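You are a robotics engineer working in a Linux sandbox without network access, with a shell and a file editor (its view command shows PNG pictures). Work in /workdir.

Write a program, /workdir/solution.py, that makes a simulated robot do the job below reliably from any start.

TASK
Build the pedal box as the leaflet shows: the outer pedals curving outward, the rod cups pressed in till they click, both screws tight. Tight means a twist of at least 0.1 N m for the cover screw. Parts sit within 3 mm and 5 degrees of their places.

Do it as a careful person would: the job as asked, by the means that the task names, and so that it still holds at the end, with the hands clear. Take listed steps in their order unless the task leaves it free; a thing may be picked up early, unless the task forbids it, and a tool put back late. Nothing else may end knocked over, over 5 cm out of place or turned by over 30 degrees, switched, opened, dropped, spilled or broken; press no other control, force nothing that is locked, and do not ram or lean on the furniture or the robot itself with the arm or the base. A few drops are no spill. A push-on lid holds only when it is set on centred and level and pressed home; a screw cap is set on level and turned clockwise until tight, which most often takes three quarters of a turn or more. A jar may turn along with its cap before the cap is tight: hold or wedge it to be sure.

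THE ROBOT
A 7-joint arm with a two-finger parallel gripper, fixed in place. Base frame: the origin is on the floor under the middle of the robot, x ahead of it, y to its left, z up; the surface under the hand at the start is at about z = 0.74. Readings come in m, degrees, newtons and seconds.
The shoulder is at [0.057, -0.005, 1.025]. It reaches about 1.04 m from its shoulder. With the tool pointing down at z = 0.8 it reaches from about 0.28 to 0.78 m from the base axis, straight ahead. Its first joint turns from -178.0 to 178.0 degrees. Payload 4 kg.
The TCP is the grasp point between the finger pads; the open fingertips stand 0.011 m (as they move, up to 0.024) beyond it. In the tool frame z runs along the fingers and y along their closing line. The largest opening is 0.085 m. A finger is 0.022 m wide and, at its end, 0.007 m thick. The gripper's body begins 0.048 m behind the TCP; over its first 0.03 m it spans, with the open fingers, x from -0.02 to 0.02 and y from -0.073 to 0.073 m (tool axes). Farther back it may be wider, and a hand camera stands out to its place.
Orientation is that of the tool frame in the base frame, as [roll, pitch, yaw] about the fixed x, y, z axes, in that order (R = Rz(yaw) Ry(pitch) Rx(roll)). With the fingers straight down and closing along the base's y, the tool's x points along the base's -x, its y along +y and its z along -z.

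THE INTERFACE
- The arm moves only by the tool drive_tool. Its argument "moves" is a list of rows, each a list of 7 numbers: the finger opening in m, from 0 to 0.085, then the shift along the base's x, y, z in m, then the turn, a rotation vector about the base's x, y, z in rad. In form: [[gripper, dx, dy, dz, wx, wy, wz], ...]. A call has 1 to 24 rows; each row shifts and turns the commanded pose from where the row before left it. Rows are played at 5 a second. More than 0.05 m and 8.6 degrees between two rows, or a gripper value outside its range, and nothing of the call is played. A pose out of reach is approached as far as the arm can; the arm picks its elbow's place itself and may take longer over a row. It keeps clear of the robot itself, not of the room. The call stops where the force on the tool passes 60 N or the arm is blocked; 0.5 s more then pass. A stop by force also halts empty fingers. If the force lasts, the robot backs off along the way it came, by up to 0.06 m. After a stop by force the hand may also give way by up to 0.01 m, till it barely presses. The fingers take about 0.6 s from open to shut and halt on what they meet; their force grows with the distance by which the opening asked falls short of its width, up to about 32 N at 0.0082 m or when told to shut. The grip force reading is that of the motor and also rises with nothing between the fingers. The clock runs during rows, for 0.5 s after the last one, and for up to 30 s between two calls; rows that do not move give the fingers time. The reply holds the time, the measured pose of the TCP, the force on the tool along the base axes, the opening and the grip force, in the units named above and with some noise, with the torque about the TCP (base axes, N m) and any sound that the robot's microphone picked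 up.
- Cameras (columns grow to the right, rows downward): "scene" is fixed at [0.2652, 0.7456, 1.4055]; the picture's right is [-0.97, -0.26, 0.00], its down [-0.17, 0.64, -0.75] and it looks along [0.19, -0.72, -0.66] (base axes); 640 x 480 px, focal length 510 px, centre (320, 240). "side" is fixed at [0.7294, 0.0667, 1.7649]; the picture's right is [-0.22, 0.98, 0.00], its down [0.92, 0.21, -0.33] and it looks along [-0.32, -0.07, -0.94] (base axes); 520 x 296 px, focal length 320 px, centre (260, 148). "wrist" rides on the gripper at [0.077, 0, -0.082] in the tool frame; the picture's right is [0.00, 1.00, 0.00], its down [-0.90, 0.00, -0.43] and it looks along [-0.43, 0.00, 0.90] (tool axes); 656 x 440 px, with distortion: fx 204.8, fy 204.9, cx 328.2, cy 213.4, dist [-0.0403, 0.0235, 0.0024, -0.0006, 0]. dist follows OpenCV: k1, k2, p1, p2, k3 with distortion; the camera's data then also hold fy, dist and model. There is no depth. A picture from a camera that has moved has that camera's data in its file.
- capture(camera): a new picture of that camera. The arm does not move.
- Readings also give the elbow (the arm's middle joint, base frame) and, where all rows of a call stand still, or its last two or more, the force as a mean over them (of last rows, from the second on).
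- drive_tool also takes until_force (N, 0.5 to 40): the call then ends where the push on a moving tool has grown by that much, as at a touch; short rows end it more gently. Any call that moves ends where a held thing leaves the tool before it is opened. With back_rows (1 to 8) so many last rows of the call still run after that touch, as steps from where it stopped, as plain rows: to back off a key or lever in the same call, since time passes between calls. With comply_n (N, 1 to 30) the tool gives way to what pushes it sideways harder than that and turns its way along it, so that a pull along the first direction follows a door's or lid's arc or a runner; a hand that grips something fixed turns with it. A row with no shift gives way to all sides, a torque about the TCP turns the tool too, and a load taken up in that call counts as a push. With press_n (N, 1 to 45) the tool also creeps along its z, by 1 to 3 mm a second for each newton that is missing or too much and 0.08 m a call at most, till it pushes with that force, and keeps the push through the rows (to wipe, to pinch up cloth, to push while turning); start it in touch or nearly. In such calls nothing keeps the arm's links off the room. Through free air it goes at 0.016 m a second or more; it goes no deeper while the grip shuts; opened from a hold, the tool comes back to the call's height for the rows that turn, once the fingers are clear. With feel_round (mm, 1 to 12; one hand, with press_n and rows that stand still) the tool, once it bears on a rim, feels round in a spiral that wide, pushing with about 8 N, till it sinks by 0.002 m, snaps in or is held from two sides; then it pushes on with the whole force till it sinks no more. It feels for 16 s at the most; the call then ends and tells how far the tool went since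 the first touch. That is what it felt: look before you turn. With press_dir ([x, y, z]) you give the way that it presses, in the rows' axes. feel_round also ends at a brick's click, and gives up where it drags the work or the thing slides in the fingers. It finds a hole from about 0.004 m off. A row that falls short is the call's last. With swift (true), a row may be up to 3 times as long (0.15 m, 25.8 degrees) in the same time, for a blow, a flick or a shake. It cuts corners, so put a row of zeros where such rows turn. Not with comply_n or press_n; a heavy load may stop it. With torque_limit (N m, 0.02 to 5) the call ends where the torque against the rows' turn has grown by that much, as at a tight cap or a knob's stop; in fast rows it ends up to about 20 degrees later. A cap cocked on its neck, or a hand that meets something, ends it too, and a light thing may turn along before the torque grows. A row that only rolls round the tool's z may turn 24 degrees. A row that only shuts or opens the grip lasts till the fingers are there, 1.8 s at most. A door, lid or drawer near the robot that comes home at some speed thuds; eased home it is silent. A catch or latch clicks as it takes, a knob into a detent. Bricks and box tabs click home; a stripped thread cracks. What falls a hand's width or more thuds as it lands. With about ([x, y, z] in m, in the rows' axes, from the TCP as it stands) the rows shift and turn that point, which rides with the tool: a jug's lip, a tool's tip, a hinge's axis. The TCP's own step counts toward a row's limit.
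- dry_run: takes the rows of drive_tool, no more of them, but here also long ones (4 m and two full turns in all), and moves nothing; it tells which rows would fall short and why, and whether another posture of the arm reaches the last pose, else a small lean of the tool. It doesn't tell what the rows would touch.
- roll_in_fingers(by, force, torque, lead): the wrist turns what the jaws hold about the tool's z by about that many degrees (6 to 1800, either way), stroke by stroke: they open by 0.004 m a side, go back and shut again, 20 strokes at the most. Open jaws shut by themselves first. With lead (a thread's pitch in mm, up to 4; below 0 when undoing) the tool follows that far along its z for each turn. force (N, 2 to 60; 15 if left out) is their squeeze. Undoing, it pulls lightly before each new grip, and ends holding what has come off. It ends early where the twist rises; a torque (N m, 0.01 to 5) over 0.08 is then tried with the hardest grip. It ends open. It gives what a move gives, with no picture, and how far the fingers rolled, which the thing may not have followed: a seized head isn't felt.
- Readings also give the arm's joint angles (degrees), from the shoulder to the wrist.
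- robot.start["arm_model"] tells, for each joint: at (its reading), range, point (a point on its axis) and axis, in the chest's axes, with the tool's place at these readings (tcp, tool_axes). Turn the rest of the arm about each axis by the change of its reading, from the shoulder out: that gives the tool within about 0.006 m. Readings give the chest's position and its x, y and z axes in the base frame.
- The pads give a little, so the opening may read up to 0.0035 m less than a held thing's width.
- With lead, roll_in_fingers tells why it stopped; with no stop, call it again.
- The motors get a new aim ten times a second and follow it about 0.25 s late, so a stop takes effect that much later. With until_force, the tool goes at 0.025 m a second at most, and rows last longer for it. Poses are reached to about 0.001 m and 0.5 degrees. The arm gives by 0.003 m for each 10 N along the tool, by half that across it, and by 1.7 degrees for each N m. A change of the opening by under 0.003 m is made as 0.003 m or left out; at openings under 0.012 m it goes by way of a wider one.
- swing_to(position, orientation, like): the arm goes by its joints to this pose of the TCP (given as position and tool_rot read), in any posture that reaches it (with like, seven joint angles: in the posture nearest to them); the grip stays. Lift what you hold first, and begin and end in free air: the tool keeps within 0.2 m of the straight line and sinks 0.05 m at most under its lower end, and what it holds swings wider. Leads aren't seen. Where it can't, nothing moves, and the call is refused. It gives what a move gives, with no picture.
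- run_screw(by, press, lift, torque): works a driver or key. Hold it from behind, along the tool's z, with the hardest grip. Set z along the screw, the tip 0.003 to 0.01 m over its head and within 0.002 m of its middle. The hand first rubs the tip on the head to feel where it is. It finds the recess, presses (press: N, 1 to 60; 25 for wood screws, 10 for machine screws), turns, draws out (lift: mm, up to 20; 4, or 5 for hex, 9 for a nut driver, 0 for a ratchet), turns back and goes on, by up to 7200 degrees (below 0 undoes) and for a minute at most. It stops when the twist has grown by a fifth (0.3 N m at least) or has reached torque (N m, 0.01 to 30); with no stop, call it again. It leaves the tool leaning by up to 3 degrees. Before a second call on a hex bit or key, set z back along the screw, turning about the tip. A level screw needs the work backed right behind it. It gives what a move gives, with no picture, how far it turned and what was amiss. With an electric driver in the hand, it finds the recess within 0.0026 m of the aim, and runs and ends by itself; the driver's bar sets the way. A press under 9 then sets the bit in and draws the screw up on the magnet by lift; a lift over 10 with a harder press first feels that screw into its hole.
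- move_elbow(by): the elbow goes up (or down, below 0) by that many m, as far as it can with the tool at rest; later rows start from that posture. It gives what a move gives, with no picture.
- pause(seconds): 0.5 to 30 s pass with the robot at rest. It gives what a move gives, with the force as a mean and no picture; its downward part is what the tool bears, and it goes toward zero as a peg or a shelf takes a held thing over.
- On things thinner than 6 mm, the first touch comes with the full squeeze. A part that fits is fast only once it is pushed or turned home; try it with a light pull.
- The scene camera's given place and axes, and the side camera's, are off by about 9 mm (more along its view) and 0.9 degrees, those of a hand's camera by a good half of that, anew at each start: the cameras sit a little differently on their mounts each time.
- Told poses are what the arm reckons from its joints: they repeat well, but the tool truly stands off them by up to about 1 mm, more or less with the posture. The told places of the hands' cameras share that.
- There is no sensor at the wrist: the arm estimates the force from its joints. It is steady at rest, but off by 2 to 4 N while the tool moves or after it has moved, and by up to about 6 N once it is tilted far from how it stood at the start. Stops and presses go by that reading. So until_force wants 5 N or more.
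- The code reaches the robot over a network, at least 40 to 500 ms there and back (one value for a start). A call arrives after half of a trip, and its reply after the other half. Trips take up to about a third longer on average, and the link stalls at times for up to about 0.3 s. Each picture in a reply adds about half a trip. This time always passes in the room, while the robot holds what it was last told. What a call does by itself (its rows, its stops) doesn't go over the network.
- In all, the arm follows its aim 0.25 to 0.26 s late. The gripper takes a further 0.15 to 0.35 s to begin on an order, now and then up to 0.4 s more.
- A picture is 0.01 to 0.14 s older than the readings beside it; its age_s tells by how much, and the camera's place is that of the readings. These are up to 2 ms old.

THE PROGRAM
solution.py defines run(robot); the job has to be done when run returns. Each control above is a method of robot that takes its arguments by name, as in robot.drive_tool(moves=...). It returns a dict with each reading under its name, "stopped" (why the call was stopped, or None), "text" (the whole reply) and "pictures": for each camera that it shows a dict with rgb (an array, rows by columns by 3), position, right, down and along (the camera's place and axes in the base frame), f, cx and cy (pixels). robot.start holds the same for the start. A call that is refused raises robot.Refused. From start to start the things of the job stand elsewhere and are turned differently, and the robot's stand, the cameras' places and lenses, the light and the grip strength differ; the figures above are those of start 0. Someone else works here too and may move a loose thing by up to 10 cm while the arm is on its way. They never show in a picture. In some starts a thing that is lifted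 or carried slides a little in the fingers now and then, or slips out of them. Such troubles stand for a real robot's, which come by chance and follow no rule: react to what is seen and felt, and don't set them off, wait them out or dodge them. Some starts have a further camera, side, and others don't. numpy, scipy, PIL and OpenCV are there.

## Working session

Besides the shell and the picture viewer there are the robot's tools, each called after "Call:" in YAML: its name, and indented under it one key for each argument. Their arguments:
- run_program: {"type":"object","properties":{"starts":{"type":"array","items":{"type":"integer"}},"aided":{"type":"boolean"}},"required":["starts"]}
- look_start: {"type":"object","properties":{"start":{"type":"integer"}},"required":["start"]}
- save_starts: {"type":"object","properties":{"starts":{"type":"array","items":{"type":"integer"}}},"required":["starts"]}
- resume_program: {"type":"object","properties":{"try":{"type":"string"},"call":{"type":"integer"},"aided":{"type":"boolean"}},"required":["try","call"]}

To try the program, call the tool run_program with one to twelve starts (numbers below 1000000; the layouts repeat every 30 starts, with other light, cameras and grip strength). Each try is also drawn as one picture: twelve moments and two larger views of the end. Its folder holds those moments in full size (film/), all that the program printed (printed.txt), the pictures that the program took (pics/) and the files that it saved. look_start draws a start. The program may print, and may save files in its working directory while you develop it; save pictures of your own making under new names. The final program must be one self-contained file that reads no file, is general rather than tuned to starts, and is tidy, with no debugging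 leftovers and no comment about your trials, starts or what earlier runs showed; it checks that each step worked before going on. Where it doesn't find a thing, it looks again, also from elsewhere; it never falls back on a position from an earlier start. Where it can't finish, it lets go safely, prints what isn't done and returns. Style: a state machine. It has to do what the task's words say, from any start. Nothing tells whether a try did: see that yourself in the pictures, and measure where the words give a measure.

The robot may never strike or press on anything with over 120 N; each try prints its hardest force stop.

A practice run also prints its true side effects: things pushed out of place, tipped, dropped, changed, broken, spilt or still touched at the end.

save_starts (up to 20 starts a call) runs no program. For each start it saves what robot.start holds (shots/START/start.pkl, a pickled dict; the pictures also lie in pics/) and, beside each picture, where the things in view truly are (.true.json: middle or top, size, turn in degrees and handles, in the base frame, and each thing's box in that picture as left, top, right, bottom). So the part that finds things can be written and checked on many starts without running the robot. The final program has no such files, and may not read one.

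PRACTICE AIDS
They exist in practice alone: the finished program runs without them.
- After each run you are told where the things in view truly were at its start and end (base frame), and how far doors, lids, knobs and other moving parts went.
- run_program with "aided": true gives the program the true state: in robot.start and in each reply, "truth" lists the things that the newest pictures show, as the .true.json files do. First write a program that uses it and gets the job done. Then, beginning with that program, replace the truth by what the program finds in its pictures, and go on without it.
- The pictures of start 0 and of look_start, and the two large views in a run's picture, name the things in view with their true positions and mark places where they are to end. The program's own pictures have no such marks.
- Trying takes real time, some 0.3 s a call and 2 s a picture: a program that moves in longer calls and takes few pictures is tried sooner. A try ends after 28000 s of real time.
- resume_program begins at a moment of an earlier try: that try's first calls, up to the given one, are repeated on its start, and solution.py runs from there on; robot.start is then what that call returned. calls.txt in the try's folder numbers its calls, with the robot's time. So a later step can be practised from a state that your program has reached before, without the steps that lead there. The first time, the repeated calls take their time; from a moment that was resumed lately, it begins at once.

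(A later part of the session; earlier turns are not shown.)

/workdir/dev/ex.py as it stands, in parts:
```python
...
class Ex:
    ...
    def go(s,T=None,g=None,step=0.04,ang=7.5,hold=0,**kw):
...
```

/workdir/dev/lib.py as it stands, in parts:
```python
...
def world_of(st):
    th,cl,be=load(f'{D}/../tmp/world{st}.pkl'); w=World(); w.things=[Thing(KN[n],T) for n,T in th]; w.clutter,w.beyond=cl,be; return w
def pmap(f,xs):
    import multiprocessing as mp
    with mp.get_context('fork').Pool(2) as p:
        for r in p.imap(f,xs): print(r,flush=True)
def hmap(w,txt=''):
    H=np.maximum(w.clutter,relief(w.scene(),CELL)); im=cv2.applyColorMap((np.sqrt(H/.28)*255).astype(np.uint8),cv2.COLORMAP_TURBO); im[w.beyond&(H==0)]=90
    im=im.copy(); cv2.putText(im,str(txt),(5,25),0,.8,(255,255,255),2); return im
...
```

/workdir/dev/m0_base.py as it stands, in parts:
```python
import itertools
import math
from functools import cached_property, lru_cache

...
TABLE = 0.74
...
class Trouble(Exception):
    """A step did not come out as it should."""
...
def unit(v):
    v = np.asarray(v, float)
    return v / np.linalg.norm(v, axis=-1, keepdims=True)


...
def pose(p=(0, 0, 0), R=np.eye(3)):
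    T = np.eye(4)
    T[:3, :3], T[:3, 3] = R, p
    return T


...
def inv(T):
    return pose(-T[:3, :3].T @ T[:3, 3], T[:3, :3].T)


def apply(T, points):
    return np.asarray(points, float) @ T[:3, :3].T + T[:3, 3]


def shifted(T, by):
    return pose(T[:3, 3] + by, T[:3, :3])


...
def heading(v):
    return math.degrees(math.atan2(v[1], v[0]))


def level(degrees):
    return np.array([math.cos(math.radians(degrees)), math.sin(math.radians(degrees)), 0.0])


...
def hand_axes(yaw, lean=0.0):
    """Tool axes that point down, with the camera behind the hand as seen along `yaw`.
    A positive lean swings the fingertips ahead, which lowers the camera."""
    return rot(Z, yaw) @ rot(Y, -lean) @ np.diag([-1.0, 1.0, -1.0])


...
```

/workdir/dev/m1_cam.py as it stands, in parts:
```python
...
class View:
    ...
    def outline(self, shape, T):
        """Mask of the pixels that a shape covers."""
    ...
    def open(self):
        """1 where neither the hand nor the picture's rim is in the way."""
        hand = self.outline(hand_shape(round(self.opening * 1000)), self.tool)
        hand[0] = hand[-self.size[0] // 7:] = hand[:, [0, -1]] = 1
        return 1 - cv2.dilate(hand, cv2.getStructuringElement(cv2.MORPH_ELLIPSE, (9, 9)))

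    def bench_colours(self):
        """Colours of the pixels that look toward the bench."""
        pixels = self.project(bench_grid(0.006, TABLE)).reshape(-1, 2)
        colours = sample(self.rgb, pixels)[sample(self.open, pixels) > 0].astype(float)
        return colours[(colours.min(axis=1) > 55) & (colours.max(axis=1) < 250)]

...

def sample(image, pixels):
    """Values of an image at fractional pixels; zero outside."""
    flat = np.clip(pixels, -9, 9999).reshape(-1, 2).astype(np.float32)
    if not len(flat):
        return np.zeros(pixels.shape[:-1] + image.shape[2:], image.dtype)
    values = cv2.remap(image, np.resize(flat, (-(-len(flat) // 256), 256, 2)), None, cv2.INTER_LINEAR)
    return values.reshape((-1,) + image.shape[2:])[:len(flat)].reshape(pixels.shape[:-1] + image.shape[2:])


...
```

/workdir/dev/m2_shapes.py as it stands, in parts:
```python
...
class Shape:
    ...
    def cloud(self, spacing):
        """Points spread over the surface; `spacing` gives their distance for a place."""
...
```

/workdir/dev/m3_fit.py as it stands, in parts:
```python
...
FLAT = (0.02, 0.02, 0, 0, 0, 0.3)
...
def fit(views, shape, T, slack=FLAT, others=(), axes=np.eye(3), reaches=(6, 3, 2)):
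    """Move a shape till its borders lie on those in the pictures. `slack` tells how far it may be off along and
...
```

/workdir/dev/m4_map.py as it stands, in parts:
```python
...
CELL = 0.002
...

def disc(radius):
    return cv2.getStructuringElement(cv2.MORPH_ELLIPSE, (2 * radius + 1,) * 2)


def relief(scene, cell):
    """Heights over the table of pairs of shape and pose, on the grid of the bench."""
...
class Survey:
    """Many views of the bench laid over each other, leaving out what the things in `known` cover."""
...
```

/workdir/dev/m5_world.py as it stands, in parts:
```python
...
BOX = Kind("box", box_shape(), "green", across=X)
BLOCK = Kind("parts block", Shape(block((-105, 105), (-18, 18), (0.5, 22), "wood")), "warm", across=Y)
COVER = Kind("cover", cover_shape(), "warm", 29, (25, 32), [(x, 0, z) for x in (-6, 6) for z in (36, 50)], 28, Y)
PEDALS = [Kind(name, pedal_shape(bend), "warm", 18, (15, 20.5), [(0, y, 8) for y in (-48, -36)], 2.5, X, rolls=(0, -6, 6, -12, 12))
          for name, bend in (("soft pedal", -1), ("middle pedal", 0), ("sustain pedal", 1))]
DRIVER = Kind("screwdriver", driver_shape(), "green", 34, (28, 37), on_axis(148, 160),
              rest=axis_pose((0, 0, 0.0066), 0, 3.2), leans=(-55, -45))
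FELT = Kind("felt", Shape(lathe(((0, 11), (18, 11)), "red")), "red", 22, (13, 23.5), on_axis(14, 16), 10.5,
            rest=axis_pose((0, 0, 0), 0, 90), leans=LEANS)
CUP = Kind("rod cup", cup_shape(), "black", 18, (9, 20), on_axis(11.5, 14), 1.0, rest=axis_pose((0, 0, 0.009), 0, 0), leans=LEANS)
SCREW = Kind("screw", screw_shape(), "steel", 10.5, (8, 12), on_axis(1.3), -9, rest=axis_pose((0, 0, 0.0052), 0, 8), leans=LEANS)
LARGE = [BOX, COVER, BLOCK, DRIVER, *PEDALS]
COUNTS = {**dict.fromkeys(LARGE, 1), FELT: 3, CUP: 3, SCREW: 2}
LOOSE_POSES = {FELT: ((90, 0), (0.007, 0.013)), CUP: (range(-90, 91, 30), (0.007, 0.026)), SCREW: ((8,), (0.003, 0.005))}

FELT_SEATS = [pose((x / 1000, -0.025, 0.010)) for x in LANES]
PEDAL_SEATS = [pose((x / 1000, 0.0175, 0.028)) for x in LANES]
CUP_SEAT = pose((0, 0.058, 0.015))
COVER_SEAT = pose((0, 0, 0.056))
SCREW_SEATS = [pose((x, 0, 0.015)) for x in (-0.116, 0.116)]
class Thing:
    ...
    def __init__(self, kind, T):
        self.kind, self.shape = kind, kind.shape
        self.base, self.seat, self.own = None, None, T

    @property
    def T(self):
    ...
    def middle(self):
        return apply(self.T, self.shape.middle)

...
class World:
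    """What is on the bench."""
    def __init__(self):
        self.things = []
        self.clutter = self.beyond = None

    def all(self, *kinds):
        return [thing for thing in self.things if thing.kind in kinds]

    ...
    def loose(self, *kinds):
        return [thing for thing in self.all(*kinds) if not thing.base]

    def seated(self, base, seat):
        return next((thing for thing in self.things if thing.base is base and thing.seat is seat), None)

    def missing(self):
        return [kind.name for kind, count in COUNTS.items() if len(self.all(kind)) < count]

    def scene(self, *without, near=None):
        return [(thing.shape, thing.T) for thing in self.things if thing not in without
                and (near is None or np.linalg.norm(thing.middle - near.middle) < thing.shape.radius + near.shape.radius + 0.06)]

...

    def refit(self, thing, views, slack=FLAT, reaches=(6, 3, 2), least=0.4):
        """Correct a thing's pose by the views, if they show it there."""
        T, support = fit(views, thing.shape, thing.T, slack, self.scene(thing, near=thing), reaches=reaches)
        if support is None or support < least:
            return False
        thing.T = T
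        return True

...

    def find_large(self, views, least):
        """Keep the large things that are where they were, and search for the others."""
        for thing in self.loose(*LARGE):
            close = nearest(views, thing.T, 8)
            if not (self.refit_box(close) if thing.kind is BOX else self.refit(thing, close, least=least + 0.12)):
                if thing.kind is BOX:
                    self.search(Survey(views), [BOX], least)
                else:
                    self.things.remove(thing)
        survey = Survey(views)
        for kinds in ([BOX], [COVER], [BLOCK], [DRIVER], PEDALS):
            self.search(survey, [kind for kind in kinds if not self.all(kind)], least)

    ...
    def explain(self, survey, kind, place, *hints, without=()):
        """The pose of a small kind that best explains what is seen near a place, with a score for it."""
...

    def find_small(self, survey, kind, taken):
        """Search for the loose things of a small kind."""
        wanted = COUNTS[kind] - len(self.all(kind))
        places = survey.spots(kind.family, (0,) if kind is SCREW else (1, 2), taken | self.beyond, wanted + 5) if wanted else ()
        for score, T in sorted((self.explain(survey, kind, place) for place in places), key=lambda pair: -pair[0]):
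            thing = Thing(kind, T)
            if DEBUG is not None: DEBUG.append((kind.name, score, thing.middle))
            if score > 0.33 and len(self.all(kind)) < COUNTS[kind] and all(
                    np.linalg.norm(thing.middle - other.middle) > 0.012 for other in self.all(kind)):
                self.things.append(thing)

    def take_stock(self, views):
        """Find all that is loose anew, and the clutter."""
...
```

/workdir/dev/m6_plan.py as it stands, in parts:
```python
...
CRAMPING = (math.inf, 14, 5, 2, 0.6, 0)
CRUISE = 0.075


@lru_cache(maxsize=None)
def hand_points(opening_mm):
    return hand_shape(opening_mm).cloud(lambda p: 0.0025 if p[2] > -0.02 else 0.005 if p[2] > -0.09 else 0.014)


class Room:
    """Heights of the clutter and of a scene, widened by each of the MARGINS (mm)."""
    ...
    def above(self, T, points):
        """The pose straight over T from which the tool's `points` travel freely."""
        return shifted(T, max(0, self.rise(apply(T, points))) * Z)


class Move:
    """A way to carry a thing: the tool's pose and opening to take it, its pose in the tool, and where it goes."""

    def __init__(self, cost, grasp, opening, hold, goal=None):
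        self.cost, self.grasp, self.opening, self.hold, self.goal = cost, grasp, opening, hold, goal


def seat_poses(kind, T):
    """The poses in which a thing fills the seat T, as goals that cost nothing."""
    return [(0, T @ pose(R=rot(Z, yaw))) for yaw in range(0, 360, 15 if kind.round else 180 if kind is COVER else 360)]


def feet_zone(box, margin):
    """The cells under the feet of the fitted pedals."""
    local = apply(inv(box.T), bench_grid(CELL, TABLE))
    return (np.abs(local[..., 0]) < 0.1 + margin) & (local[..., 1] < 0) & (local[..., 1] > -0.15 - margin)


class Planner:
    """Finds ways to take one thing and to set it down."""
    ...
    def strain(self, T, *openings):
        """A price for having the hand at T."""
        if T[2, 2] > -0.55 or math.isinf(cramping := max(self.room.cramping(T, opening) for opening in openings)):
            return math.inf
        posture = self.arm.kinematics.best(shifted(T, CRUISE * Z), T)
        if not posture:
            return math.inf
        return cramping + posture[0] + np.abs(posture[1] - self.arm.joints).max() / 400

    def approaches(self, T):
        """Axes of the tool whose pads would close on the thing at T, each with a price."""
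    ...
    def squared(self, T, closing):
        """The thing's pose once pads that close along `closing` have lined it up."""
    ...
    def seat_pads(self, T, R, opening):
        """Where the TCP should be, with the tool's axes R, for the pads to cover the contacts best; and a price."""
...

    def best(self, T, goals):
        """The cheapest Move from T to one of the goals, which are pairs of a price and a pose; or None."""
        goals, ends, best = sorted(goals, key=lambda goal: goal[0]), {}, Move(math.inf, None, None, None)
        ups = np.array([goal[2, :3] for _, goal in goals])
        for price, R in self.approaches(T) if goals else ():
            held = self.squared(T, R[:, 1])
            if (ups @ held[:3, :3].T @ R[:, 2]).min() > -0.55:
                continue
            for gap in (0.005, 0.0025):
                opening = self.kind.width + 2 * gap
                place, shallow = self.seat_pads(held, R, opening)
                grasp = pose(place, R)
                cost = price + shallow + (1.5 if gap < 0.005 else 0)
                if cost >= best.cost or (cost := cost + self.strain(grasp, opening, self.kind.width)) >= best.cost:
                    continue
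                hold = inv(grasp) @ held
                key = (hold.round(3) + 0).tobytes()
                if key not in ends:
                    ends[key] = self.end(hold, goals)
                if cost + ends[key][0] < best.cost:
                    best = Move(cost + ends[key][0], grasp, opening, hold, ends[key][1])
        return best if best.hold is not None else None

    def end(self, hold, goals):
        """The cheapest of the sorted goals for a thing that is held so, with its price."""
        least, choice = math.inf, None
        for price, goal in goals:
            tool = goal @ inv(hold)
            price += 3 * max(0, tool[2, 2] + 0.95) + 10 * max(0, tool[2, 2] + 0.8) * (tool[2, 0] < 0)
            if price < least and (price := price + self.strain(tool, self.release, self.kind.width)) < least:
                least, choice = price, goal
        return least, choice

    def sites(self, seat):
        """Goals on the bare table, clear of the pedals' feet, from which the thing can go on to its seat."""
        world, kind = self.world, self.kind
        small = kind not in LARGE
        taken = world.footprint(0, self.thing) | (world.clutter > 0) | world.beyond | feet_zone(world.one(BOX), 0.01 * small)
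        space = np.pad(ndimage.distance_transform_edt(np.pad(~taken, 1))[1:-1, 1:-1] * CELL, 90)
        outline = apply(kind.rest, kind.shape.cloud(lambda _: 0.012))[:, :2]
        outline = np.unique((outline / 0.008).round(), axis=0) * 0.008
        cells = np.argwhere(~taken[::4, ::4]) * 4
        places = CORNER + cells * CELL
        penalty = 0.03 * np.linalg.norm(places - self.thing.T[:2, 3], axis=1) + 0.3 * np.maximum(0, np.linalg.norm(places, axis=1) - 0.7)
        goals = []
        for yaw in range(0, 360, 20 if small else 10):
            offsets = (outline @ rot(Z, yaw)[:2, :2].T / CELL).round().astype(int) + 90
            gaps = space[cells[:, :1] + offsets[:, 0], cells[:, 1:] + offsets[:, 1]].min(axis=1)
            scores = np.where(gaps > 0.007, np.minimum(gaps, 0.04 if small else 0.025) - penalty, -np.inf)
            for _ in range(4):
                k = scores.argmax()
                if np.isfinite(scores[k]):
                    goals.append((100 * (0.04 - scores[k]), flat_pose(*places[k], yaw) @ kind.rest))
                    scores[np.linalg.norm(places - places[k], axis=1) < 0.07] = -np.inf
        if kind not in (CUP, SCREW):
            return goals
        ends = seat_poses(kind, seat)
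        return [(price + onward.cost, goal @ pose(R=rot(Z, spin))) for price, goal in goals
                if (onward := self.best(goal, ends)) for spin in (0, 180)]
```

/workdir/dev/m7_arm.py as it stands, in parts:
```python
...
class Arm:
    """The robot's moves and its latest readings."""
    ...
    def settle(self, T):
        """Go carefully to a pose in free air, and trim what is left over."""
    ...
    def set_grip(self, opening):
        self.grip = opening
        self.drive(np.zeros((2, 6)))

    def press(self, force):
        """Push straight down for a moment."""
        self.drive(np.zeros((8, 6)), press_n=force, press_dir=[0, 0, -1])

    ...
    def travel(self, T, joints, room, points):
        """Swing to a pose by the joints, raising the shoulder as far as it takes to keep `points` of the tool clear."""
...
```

```bash
cd /workdir/dev; python - <<'EOF'
p='m6_plan.py'; s=open(p).read()
a=s.index("class Move:"); b=s.index("def seat_poses")
s=s[:a]+'''@dataclass
class Move:
    """A way to carry a thing: the tool's pose and opening to take it, its pose in the tool, and where it goes."""
    thing: Thing
    grasp: np.ndarray
    opening: float
    hold: np.ndarray
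    goal: np.ndarray
    goals: list
    taking: float
    cost: float


'''+s[b:]
a=s.index("    def best(self, T, goals):"); b=s.index("    def end(self")
s=s[:a]+'''    def best(self, T, goals, ends=None):
        """The cheapest Move from T to one of the goals, which are pairs of a price and a pose; or None."""
        ends, best, least = {} if ends is None else ends, None, math.inf
        ups = np.array([goal[2, :3] for _, goal in goals])
        for price, R in self.approaches(T) if goals else ():
            held = self.squared(T, R[:, 1])
            if (ups @ held[:3, :3].T @ R[:, 2]).min() > STEEPEST:
                continue
            for gap, fee in ((0.005, 0), (0.0025, 1.5)):
                opening = self.kind.width + 2 * gap
                place, shallow = self.seat_pads(held, R, opening)
                grasp, taking = pose(place, R), price + fee + shallow
                if taking >= least or (taking := taking + self.strain(grasp, opening, self.kind.width)) >= least:
                    continue
                hold = inv(grasp) @ held
                key = (hold.round(3) + 0).tobytes()
                if key not in ends:
                    ends[key] = self.end(hold, goals)
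                placing, goal = ends[key]
                if taking + placing < least:
                    least = taking + placing
                    best = Move(self.thing, grasp, opening, hold, goal, goals, taking, least)
        return best

'''+s[b:]
s=s.replace('''        """The cheapest of the sorted goals for a thing that is held so, with its price."""
        least, choice = math.inf, None
        for price, goal in goals:''','''        """The cheapest of the goals for a thing that is held so, with its price."""
        least, choice = math.inf, None
        for price, goal in sorted(goals, key=lambda goal: goal[0]):''')
s=s.replace("if T[2, 2] > -0.55 or","if T[2, 2] > STEEPEST or").replace("CRUISE = 0.075\n","CRUISE = 0.075\nSTEEPEST = -0.55\n").replace("STEEPEST","FLATTEST")
s=s.replace('''        ends = seat_poses(kind, seat)
''','''        seats, ends = seat_poses(kind, seat), {}
''').replace("self.best(goal, ends))","self.best(goal, seats, ends))")
s=s.replace("    def sites(self, seat):","    def sites(self):").replace("seat_poses(kind, seat), {}","seat_poses(kind, world.one(BOX).T @ OPEN_SEATS[kind]), {}")
s=s.replace("if kind not in (CUP, SCREW):","if kind not in OPEN_SEATS:")
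s=s.replace("FLATTEST = -0.55\n","FLATTEST = -0.55\nOPEN_SEATS = {CUP: PEDAL_SEATS[1] @ CUP_SEAT, SCREW: pose((0.116, 0, 0.085))}\n")
open(p,'w').write(s)
p='m0_base.py'; s=open(p).read()
s=s.replace("import itertools\nimport math\n","import copy\nimport itertools\nimport math\nfrom dataclasses import dataclass\n")
open(p,'w').write(s)
p='m1_cam.py'; s=open(p).read()
s=s.replace('''    def bench_colours(self):''','''    def without(self, shape, T):
        """This view with the pixels of a shape left out."""
        view = copy.copy(self)
        view.open = self.open * (1 - cv2.dilate(self.outline(shape, T), disc(3)))
        return view

    def bench_colours(self):''')
s=s.replace("cv2.dilate(hand, cv2.getStructuringElement(cv2.MORPH_ELLIPSE, (9, 9)))","cv2.dilate(hand, disc(4))")
s=s.replace('''def sample(image, pixels):''','''def disc(radius):
    return cv2.getStructuringElement(cv2.MORPH_ELLIPSE, (2 * radius + 1,) * 2)


def sample(image, pixels):''')
open(p,'w').write(s)
p='m4_map.py'; s=open(p).read()
s=s.replace('''def disc(radius):
    return cv2.getStructuringElement(cv2.MORPH_ELLIPSE, (2 * radius + 1,) * 2)


''','')
open(p,'w').write(s)
p='m5_world.py'; s=open(p).read()
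s=s.replace("        self.base, self.seat, self.own = None, None, T\n","        self.base, self.seat, self.own = None, None, T\n        self.run_down = self.tight = False\n")
s=s.replace('''    def refit(self, thing''','''    def within(self, cells, *kinds):
        """The loose things of some kinds that reach into a set of cells."""
        return [thing for thing in self.loose(*kinds) if relief([(thing.shape, thing.T)], CELL)[cells].any()]

    def around(self, thing, margin, *kinds):
        """The other loose things of some kinds that come within so many cells of a thing."""
        cells = cv2.dilate(relief([(thing.shape, thing.T)], CELL), disc(margin)) > 0
        return [other for other in self.within(cells, *kinds) if other is not thing]

    def refit(self, thing''')
s=s.replace("LARGE = [BOX, COVER, BLOCK, DRIVER, *PEDALS]\n","LARGE = [BOX, COVER, BLOCK, DRIVER, *PEDALS]\nPARTS = [FELT, CUP, SCREW, COVER, *PEDALS]\n")
s=s.replace('''    def find_small(self''','''    def confirm(self, thing, views):
        """Correct a loose thing's pose by close views; tells whether it is there."""
        if thing.kind in LARGE:
            return self.refit(thing, views)
        survey = Survey(views, self.scene(thing, *self.loose(*PEDALS), near=thing))
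        score, T = self.explain(survey, thing.kind, thing.middle[:2], thing.T, without=[thing])
        if score > LEAST_SCORE:
            thing.T = T
        return score > LEAST_SCORE

    def find_small(self''').replace("score > 0.33","score > LEAST_SCORE").replace("LOOSE_POSES = ","LEAST_SCORE = 0.33\nLOOSE_POSES = ")
open(p,'w').write(s)
EOF
cat > m8_hand.py <<'EOF'


# ---------------------------------------------------------------- handling things

LOOKOUTS = [(0.44, 0.46, 270, 0), (0.50, 0.30, 270, 25), (0.40, 0.12, 270, -10), (0.52, -0.05, 270, 0),
            (0.46, -0.2, 180, -10), (0.46, 0.03, 180, -10), (0.46, 0.26, 180, -10), (0.46, 0.48, 190, -10),
            (0.66, 0.46, 190, -20), (0.70, 0.24, 180, -20), (0.72, 0.02, 180, -20), (0.70, -0.2, 170, -20),
            (0.50, -0.14, 90, 30), (0.42, 0.1, 90, 0), (0.52, 0.32, 90, 0), (0.52, 0.08, 150, -45)]
EYE = np.array([0.077, 0, -0.082])
JUST_TAKEN = (0.002, 0.0003, 0.0007, 0.01, 0.04, 0.01)
CARRIED = (0.001, 0.0003, 0.001, 0.01, 0.04, 0.01)
SETTLED = (0.002, 0.002, 0.001, 0.02, 0.02, 0.03)
PROBES = [0 * X] + [0.0013 * level(a) for a in (0, 180, 90, 270)] + [0.0023 * level(a) for a in (45, 225, 135, 315, 0, 180, 90, 270)]
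# Heights over a seat (m): where a part is sure to be clear of it, where it counts as in, and where it is let go.
ENTRIES = {FELT: (0.008, 0.002, 0), CUP: (0.012, 0.0065, 0), SCREW: (0.013, 0.003, 0.0105), COVER: (0.014, 0.003, 0),
           **dict.fromkeys(PEDALS, (0.031, 0.003, 0))}


class Hand:
    """Looks at things, takes them and sets them down, keeping the world up to date."""

    def __init__(self, arm, world):
        self.arm, self.world = arm, world
        self.load = None

    @property
    def room(self):
        return Room(self.world.scene(self.load and self.load.thing), self.world.clutter)

    @property
    def points(self):
        """The hand and its load, in the tool's frame."""
        points = hand_points(round(max(self.arm.opening, 0.01) * 1000))
        return np.r_[points, apply(self.load.hold, self.load.thing.shape.cloud(lambda _: 0.01))] if self.load else points

    def check_load(self):
        if self.load and self.arm.opening < self.load.thing.kind.reading[0]:
            name, self.load = self.load.thing.kind.name, None
            raise Trouble(f"the {name} is not between the fingers")

    def lift(self):
        top = self.room.above(self.arm.T, self.points)
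        self.arm.move(top, 0.012)
        self.check_load()

    def hover(self, T, *onward):
        """Go to the place straight over T from which the hand travels freely."""
        room, points = self.room, self.points
        top = room.above(T, points)
        posture = self.arm.kinematics.best(top, T, *onward) or self.arm.kinematics.best(top)
        if not posture:
            raise Trouble("a place is out of reach")
        self.arm.travel(top, posture[1], room, points)
        self.check_load()

    def look(self):
        view = self.arm.look()
        self.check_load()
        return view

    def look_round(self, T, span, count):
        """Views from beside and then from over T, leaving out the load."""
        room, points, views = self.room, self.points, []
        side = unit(T[:3, 1] * (1, 1, 0))
        stands = [room.above(shifted(T, span * way), points) for way in (side, -side, np.cross(Z, side), np.cross(side, Z))]
        stands = sorted((stand for stand in stands if self.arm.kinematics.best(stand)), key=lambda stand: round(stand[2, 3] / 0.04))
        for stand in (*stands[:count - 1], T):
            self.hover(stand)
            views.append(self.look())
        return views

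    def survey(self, shift):
        """Views of the whole bench, the first from where the hand is."""
        views = [self.look()] if self.world.things else []
        self.arm.set_grip(0.085)
        for x, y, yaw, lean in LOOKOUTS:
            R = hand_axes(yaw, lean)
            T = pose((x, y, 1.02) + shift - R @ EYE, R)
            if posture := self.arm.kinematics.best(T):
                self.arm.travel(T, posture[1], Room(self.world.scene(), np.full((1, 1), 0.1, np.float32)), self.points)
                views.append(self.look())
        return views

    def take(self, move):
        """Look closely at a thing, grip it and lift it."""
        arm, world, thing = self.arm, self.world, move.thing
        arm.set_grip(thing.kind.width + 0.03)
        views = self.look_round(move.grasp, 0.06, 3)
        for other in world.around(thing, 25, BOX, COVER, *PEDALS):
            world.refit_box(views) if other.kind is BOX else world.refit(other, views)
        if not world.confirm(thing, views):
            raise Trouble(f"the {thing.kind.name} is not where it was seen")
        move = Planner(world, arm, thing).best(thing.T, move.goals)
        if not move:
            raise Trouble(f"the {thing.kind.name} cannot be gripped as it lies")
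        arm.set_grip(move.opening)
        self.hover(move.grasp)
        arm.settle(move.grasp)
        arm.set_grip(0)
        if not thing.kind.reading[0] < arm.opening < thing.kind.reading[1]:
            arm.set_grip(move.opening)
            raise Trouble(f"the fingers did not close on the {thing.kind.name}")
        self.load = move
        self.lift()
        self.study_load(self.look(), JUST_TAKEN)

    def study_load(self, view, slack):
        """Correct how the load sits in the fingers."""
        load, side = self.load, unit(view.tool[:3, 1] * (1, 1, 0))
        load.thing.T = view.tool @ load.hold
        T, support = fit([view], load.thing.shape, load.thing.T, slack, self.world.scene(load.thing),
                         np.array([np.cross(side, Z), side, Z]).T)
        if support is not None and support > 0.3:
            load.thing.T, load.hold = T, inv(view.tool) @ T

    def let_go(self):
        load, self.load = self.load, None
        load.thing.T = self.arm.T @ load.hold
        self.arm.set_grip(load.thing.kind.width + 0.005)
        self.lift()

    def lower(self, tool, beyond):
        """Go down to a pose, or at most `beyond` it, till the load touches; gives how high over it the tool ended."""
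        self.arm.move(shifted(tool, -beyond * Z), 0.002, until_force=6)
        self.check_load()
        return self.arm.T[2, 3] - tool[2, 3]

    def put_down(self, goal):
        """Lay the load on the table."""
        load, thing = self.load, self.load.thing
        self.hover(goal @ inv(load.hold))
        self.study_load(self.look(), CARRIED)
        tool = goal @ inv(load.hold)
        self.arm.settle(shifted(tool, 0.006 * Z))
        self.lower(tool, 0.002)
        self.let_go()
        thing.T = goal

    def put_back(self):
        """Return the load to where it was taken from."""
        self.lift()
        self.hover(self.load.grasp)
        self.lower(self.load.grasp, 0)
        self.let_go()

    def find_box(self, tool):
        """Come over a pose of the tool at the box, and correct the box's pose and the load's."""
        load = self.load
        views = self.look_round(tool, 0.12 if load and load.thing.kind is COVER else 0.06, 2)
        if not self.world.refit_box([view.without(load.thing.shape, view.tool @ load.hold) if load else view for view in views], load and load.thing):
            raise Trouble("the box is not where it was seen")
        if load:
            self.study_load(views[-1], CARRIED)
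        return views

    def put_in(self, base, seat, planned):
        """Set the load into a seat; `planned` is the pose of the base for which its goal was chosen."""
        arm, load, thing = self.arm, self.load, self.load.thing
        clear, home, _ = ENTRIES[thing.kind]
        goal = inv(planned) @ load.goal
        self.find_box(base.T @ goal @ inv(load.hold))
        for probe in PROBES:
            tool = shifted(base.T @ goal @ inv(load.hold), base.T[:3, :3] @ probe)
            arm.move(shifted(arm.T, max(0, tool[2, 3] + clear - arm.T[2, 3]) * Z))
            arm.settle(shifted(tool, clear * Z))
            if self.lower(tool, 0.003 * (thing.kind is not SCREW)) < home and (thing.kind is not CUP or self.click()):
                break
        else:
            raise Trouble(f"the {thing.kind.name} does not go into its seat")
        self.let_go()
        thing.build_in(base, seat, base.T @ (pose(seat[:3, 3], goal[:3, :3])))

    def click(self):
        """Press the load down, a little harder each time, till it is heard to snap in."""
        for force in (18, 22, 26):
            self.arm.press(force)
            if "snap" in self.arm.reply["text"]:
                return True
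        return False
EOF
cat > m9_job.py <<'EOF'


# ---------------------------------------------------------------- the job as a state machine

PATIENCE = 12
FEET_MARGINS = {CUP: 0.028, SCREW: 0.028, **dict.fromkeys((COVER, *PEDALS), 0.006)}


def cheapest(moves):
    return min(filter(None, moves), key=lambda move: move.cost, default=None)


class Job:
    """Each state does one step and gives the next state. Any Trouble leads to `recover`."""

    def __init__(self, robot):
        self.arm, self.world = Arm(robot), World()
        self.hand = Hand(self.arm, self.world)
        self.troubles = 0

    def run(self):
        state = self.survey
        while state:
            try:
                state = state()
            except Trouble as trouble:
                print(f"{state.__name__}: {trouble}")
                self.troubles += 1
                state = self.recover

    def survey(self):
        self.world.take_stock(self.hand.survey(0.025 * bool(self.troubles) * level(137 * self.troubles)))
        if self.world.missing():
            raise Trouble("not seen: " + ", ".join(self.world.missing()))
        return self.next_step

    def recover(self):
        if self.hand.load:
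            self.hand.put_back()
        self.hand.lift()
        return self.survey if self.troubles < PATIENCE else None

    def next_step(self):
        """The first step of the leaflet that is not done."""
        world = self.world
        for state, kinds in ((self.fit_felt, [FELT]), (self.fit_pedal, PEDALS), (self.fit_cup, [CUP]), (self.fit_cover, [COVER])):
            if world.loose(*kinds):
                return state
        return self.fit_screw if world.loose(SCREW) else None

    def fit_felt(self):
        box = self.world.one(BOX)
        seat = next(seat for seat in FELT_SEATS if not self.world.seated(box, seat))
        return self.supply([(felt, box, seat) for felt in self.world.loose(FELT)])

    def fit_pedal(self):
        """First clear the place of the feet and what lies on the pedals."""
        world, box = self.world, self.world.one(BOX)
        pedals = world.loose(*PEDALS)
        in_way = [thing for kind, margin in FEET_MARGINS.items() for thing in world.within(feet_zone(box, margin), kind)]
        riding = [cup for cup in world.loose(CUP) if world.around(cup, 1, *PEDALS)
                  and (cup.middle[2] > TABLE + 0.0115 or 0.3 < abs(cup.T[2, 2]) < 0.9)]
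        if move := self.parking([thing for thing in in_way + riding if thing not in pedals]):
            return self.park(move)
        if len(in_way) == 1 and in_way[0] in pedals:
            pedals = in_way
        elif in_way:
            return self.park(self.parking(in_way) or self.parking(self.neighbours(in_way)))
        return self.supply([(pedal, box, PEDAL_SEATS[PEDALS.index(pedal.kind)]) for pedal in pedals])

    def fit_cup(self):
        pedal = next(pedal for pedal in self.world.all(*PEDALS) if not self.world.seated(pedal, CUP_SEAT))
        return self.supply([(cup, pedal, CUP_SEAT) for cup in self.world.loose(CUP)])

    def fit_cover(self):
        return self.supply([(self.world.one(COVER), self.world.one(BOX), COVER_SEAT)])

    def fit_screw(self):
        cover = self.world.one(COVER)
        seat = next(seat for seat in SCREW_SEATS if not self.world.seated(cover, seat))
        return self.supply([(screw, cover, seat) for screw in self.world.loose(SCREW)])

    def supply(self, choices):
        """Set one of the things into its seat, or else bring one to a place from which that can be done."""
        things = [thing for thing, _, _ in choices]
        move = cheapest(Planner(self.world, self.arm, thing).best(
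            thing.T, seat_poses(thing.kind, shifted(base.T @ seat, ENTRIES[thing.kind][2] * Z))) for thing, base, seat in choices)
        if not move or move.taking > 7:
            detour = self.parking(things)
            if detour and (not move or detour.taking < move.taking - 4):
                return self.park(detour)
        if not move:
            return self.park(self.parking(self.neighbours(things)))
        _, base, seat = choices[things.index(move.thing)]
        self.build_in(move, base, seat)
        return self.next_step

    def neighbours(self, things):
        return list({id(other): other for thing in things for other in self.world.around(thing, 20, *PARTS)}.values())

    def parking(self, things):
        """The cheapest Move of one of the things to a free place."""
        planners = (Planner(self.world, self.arm, thing) for thing in things)
        return cheapest(planner.best(planner.thing.T, planner.sites()) for planner in planners)

    def park(self, move):
        if not move:
            raise Trouble("no way to grip the next part was found")
        self.hand.take(move)
        self.hand.put_down(self.hand.load.goal)
        return self.next_step

    def build_in(self, move, base, seat):
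        planned = base.T
        self.hand.take(move)
        self.hand.put_in(base, seat, planned)


def run(robot):
    Job(robot).run()
EOF
python - <<'EOF'
p='m5_world.py'; s=open(p).read()
a=s.index("    def refit(self, thing"); b=s.index("    def find_large")
s=s[:a]+'''    def refit(self, thing, views, slack=FLAT, least=0.4, without=()):
        """Correct a thing's pose by the views, if they show it there."""
        T, support = fit(views, thing.shape, thing.T, slack, self.scene(thing, *without, near=thing))
        if support is None or support < least:
            return False
        thing.T = T
        return True

    def refit_box(self, views, *without):
        """Correct the box's pose, by the cover once that is on."""
        box = self.one(BOX)
        cover = self.seated(box, COVER_SEAT)
        if not cover:
            return self.refit(box, views, least=0.3, without=without)
        held = cover.own
        seen = self.refit(cover, views, without=without)
        box.T, cover.own = cover.T @ inv(held), held
        return seen

'''+s[b:]
s=s.replace("        self.clutter = self.beyond = None\n","        self.clutter, self.beyond = np.zeros((1, 1), np.float32), None\n")
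open(p,'w').write(s)
EOF
cat > sim.py <<'EOF'
from lib import *
def yl(T): return f'{round(heading(T[:3,1])-90)%360},{round(math.degrees(math.asin(-T[2,0])))}'+(f',r{round(math.degrees(math.asin(T[2,1])))}' if abs(T[2,1])>.03 else '')
class R: start=load('../shots/0/start.pkl')
class S(Job):
    def park(s,m):
        if not m: raise Trouble('stuck '+str([(t.kind.name,t.middle.round(3).tolist()) for t in s.world.loose(*PARTS)][:4]))
        s.out.append(f'P{m.thing.kind.name[:4]}:{m.taking:.0f}'+(f'({yl(m.grasp)})' if m.taking>7 else '')); m.thing.T=m.goal
        if len(s.out)>30: raise Trouble('loop')
        return s.next_step
    def build_in(s,m,base,seat):
        s.out.append(f'{m.thing.kind.name[:4]}:{m.taking:.0f}/{m.cost-m.taking:.0f}'+(f'({yl(m.grasp)})' if m.taking>7 else '')); m.thing.build_in(base,seat,pose((base.T@seat)[:3,3],m.goal[:3,:3]))
def one(st):
    j=S(R); j.world=world_of(st); j.out=[]; t=time.time(); state=j.next_step
    try:
        while state: state=state()
        d=j.world.one(DRIVER); m=Planner(j.world,j.arm,d).best(d.T,seat_poses(DRIVER,j.world.one(BOX).T@pose((.116,0,.076)))); j.out.append(f'drv:{m.taking:.0f}({yl(m.grasp)})' if m else 'DRV NONE')
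    except Trouble as e: j.out.append(f'TROUBLE {state.__name__} {e}')
    cv2.imwrite(f'../tmp/sim{st}.png',hmap(j.world,st))
    return f'{st} {time.time()-t:.0f}s '+' '.join(j.out)
if __name__=='__main__': pmap(one,[int(a) for a in sys.argv[1:]] or range(30))
EOF
time timeout 570 python sim.py 0 1 2 3 4 5 6 7 8 9
```

```text
0 12s felt:2/6 felt:1/14 TROUBLE fit_felt stuck [('cover', [0.431, -0.194, 0.768]), ('sustain pedal', [0.422, 0.261, 0.747]), ('middle pedal', [0.447, 0.161, 0.747]), ('soft pedal', [0.412, 0.359, 0.747])]
1 28s felt:2/5 felt:1/14 felt:3/14 Prod :1 midd:0/5 sust:0/5 soft:0/5 rod :2/2 rod :5/2 Prod :1 rod :2/2 cove:1/0 scre:5/2 Pscre:2 scre:2/2 drv:4(270,-45)
2 28s felt:1/14 felt:1/14 Pfelt:5 felt:1/5 sust:0/5 soft:5/5 Pmidd:10(0,0,r-6) midd:0/5 rod :2/5 Prod :0 rod :2/3 TROUBLE fit_cup stuck [('cover', [0.509, -0.15, 0.768]), ('rod cup', [0.685, 0.245, 0.751]), ('screw', [0.761, 0.165, 0.744]), ('screw', [0.716, -0.071, 0.744])]
3 28s felt:2/5 felt:1/14 felt:1/14 Prod :1 sust:0/5 soft:0/5 midd:1/5 rod :2/3 Prod :0 rod :2/3 TROUBLE fit_cup stuck [('cover', [0.452, -0.235, 0.768]), ('rod cup', [0.69, -0.23, 0.748]), ('screw', [0.618, 0.238, 0.744]), ('screw', [0.673, -0.089, 0.744])]
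4 22s felt:2/5 felt:1/2 felt:1/14 Pscre:1 sust:0/5 midd:1/5 soft:2/5 rod :3/3 rod :3/7 TROUBLE fit_cup stuck [('cover', [0.483, -0.07, 0.768]), ('rod cup', [0.61, 0.383, 0.752]), ('screw', [0.722, 0.105, 0.744]), ('screw', [0.361, -0.203, 0.744])]
5 39s felt:2/5 felt:3/2 Pfelt:3 felt:3/14 Prod :2 soft:0/5 sust:0/5 midd:7/5 rod :2/3 Prod :16(103,0) rod :2/3 Prod :1 rod :2/3 cove:1/0 Pscre:1 scre:2/2 TROUBLE fit_screw stuck [('screw', [0.754, 0.044, 0.744])]
6 27s felt:2/5 felt:1/14 felt:1/14 Prod :0 soft:0/5 sust:0/5 midd:1/5 rod :2/3 rod :3/4 TROUBLE fit_cup stuck [('cover', [0.548, -0.086, 0.768]), ('rod cup', [0.627, 0.507, 0.762]), ('screw', [0.78, 0.213, 0.744]), ('screw', [0.75, -0.048, 0.744])]
7 30s felt:7/5 felt:1/14 felt:1/14 Pscre:4 soft:0/5 midd:10/5(0,0,r-12) Pscre:1 TROUBLE fit_pedal stuck [('cover', [0.512, -0.043, 0.768]), ('sustain pedal', [0.47, 0.41, 0.747]), ('rod cup', [0.726, 0.338, 0.748]), ('rod cup', [0.464, 0.382, 0.748])]
8 28s felt:5/5 felt:1/5 felt:1/5 Prod :1 Prod :1 soft:0/5 sust:1/5 midd:8/5(0,0,r-12) rod :2/3 rod :2/3 TROUBLE fit_cup stuck [('cover', [0.49, -0.239, 0.768]), ('rod cup', [0.722, -0.007, 0.748]), ('screw', [0.671, -0.153, 0.744]), ('screw', [0.781, -0.215, 0.744])]
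9 45s felt:1/14 Pfelt:2 felt:1/14 Pfelt:2 felt:1/14 Pcove:1 Prod :1 sust:1/5 soft:1/14 Prod :0 TROUBLE fit_pedal stuck [('cover', [0.592, -0.16, 0.768]), ('middle pedal', [0.53, 0.296, 0.747]), ('rod cup', [0.527, 0.268, 0.748]), ('rod cup', [0.586, 0.373, 0.749])]
real	2m45.864s
user	4m39.448s
sys	0m4.377s
```

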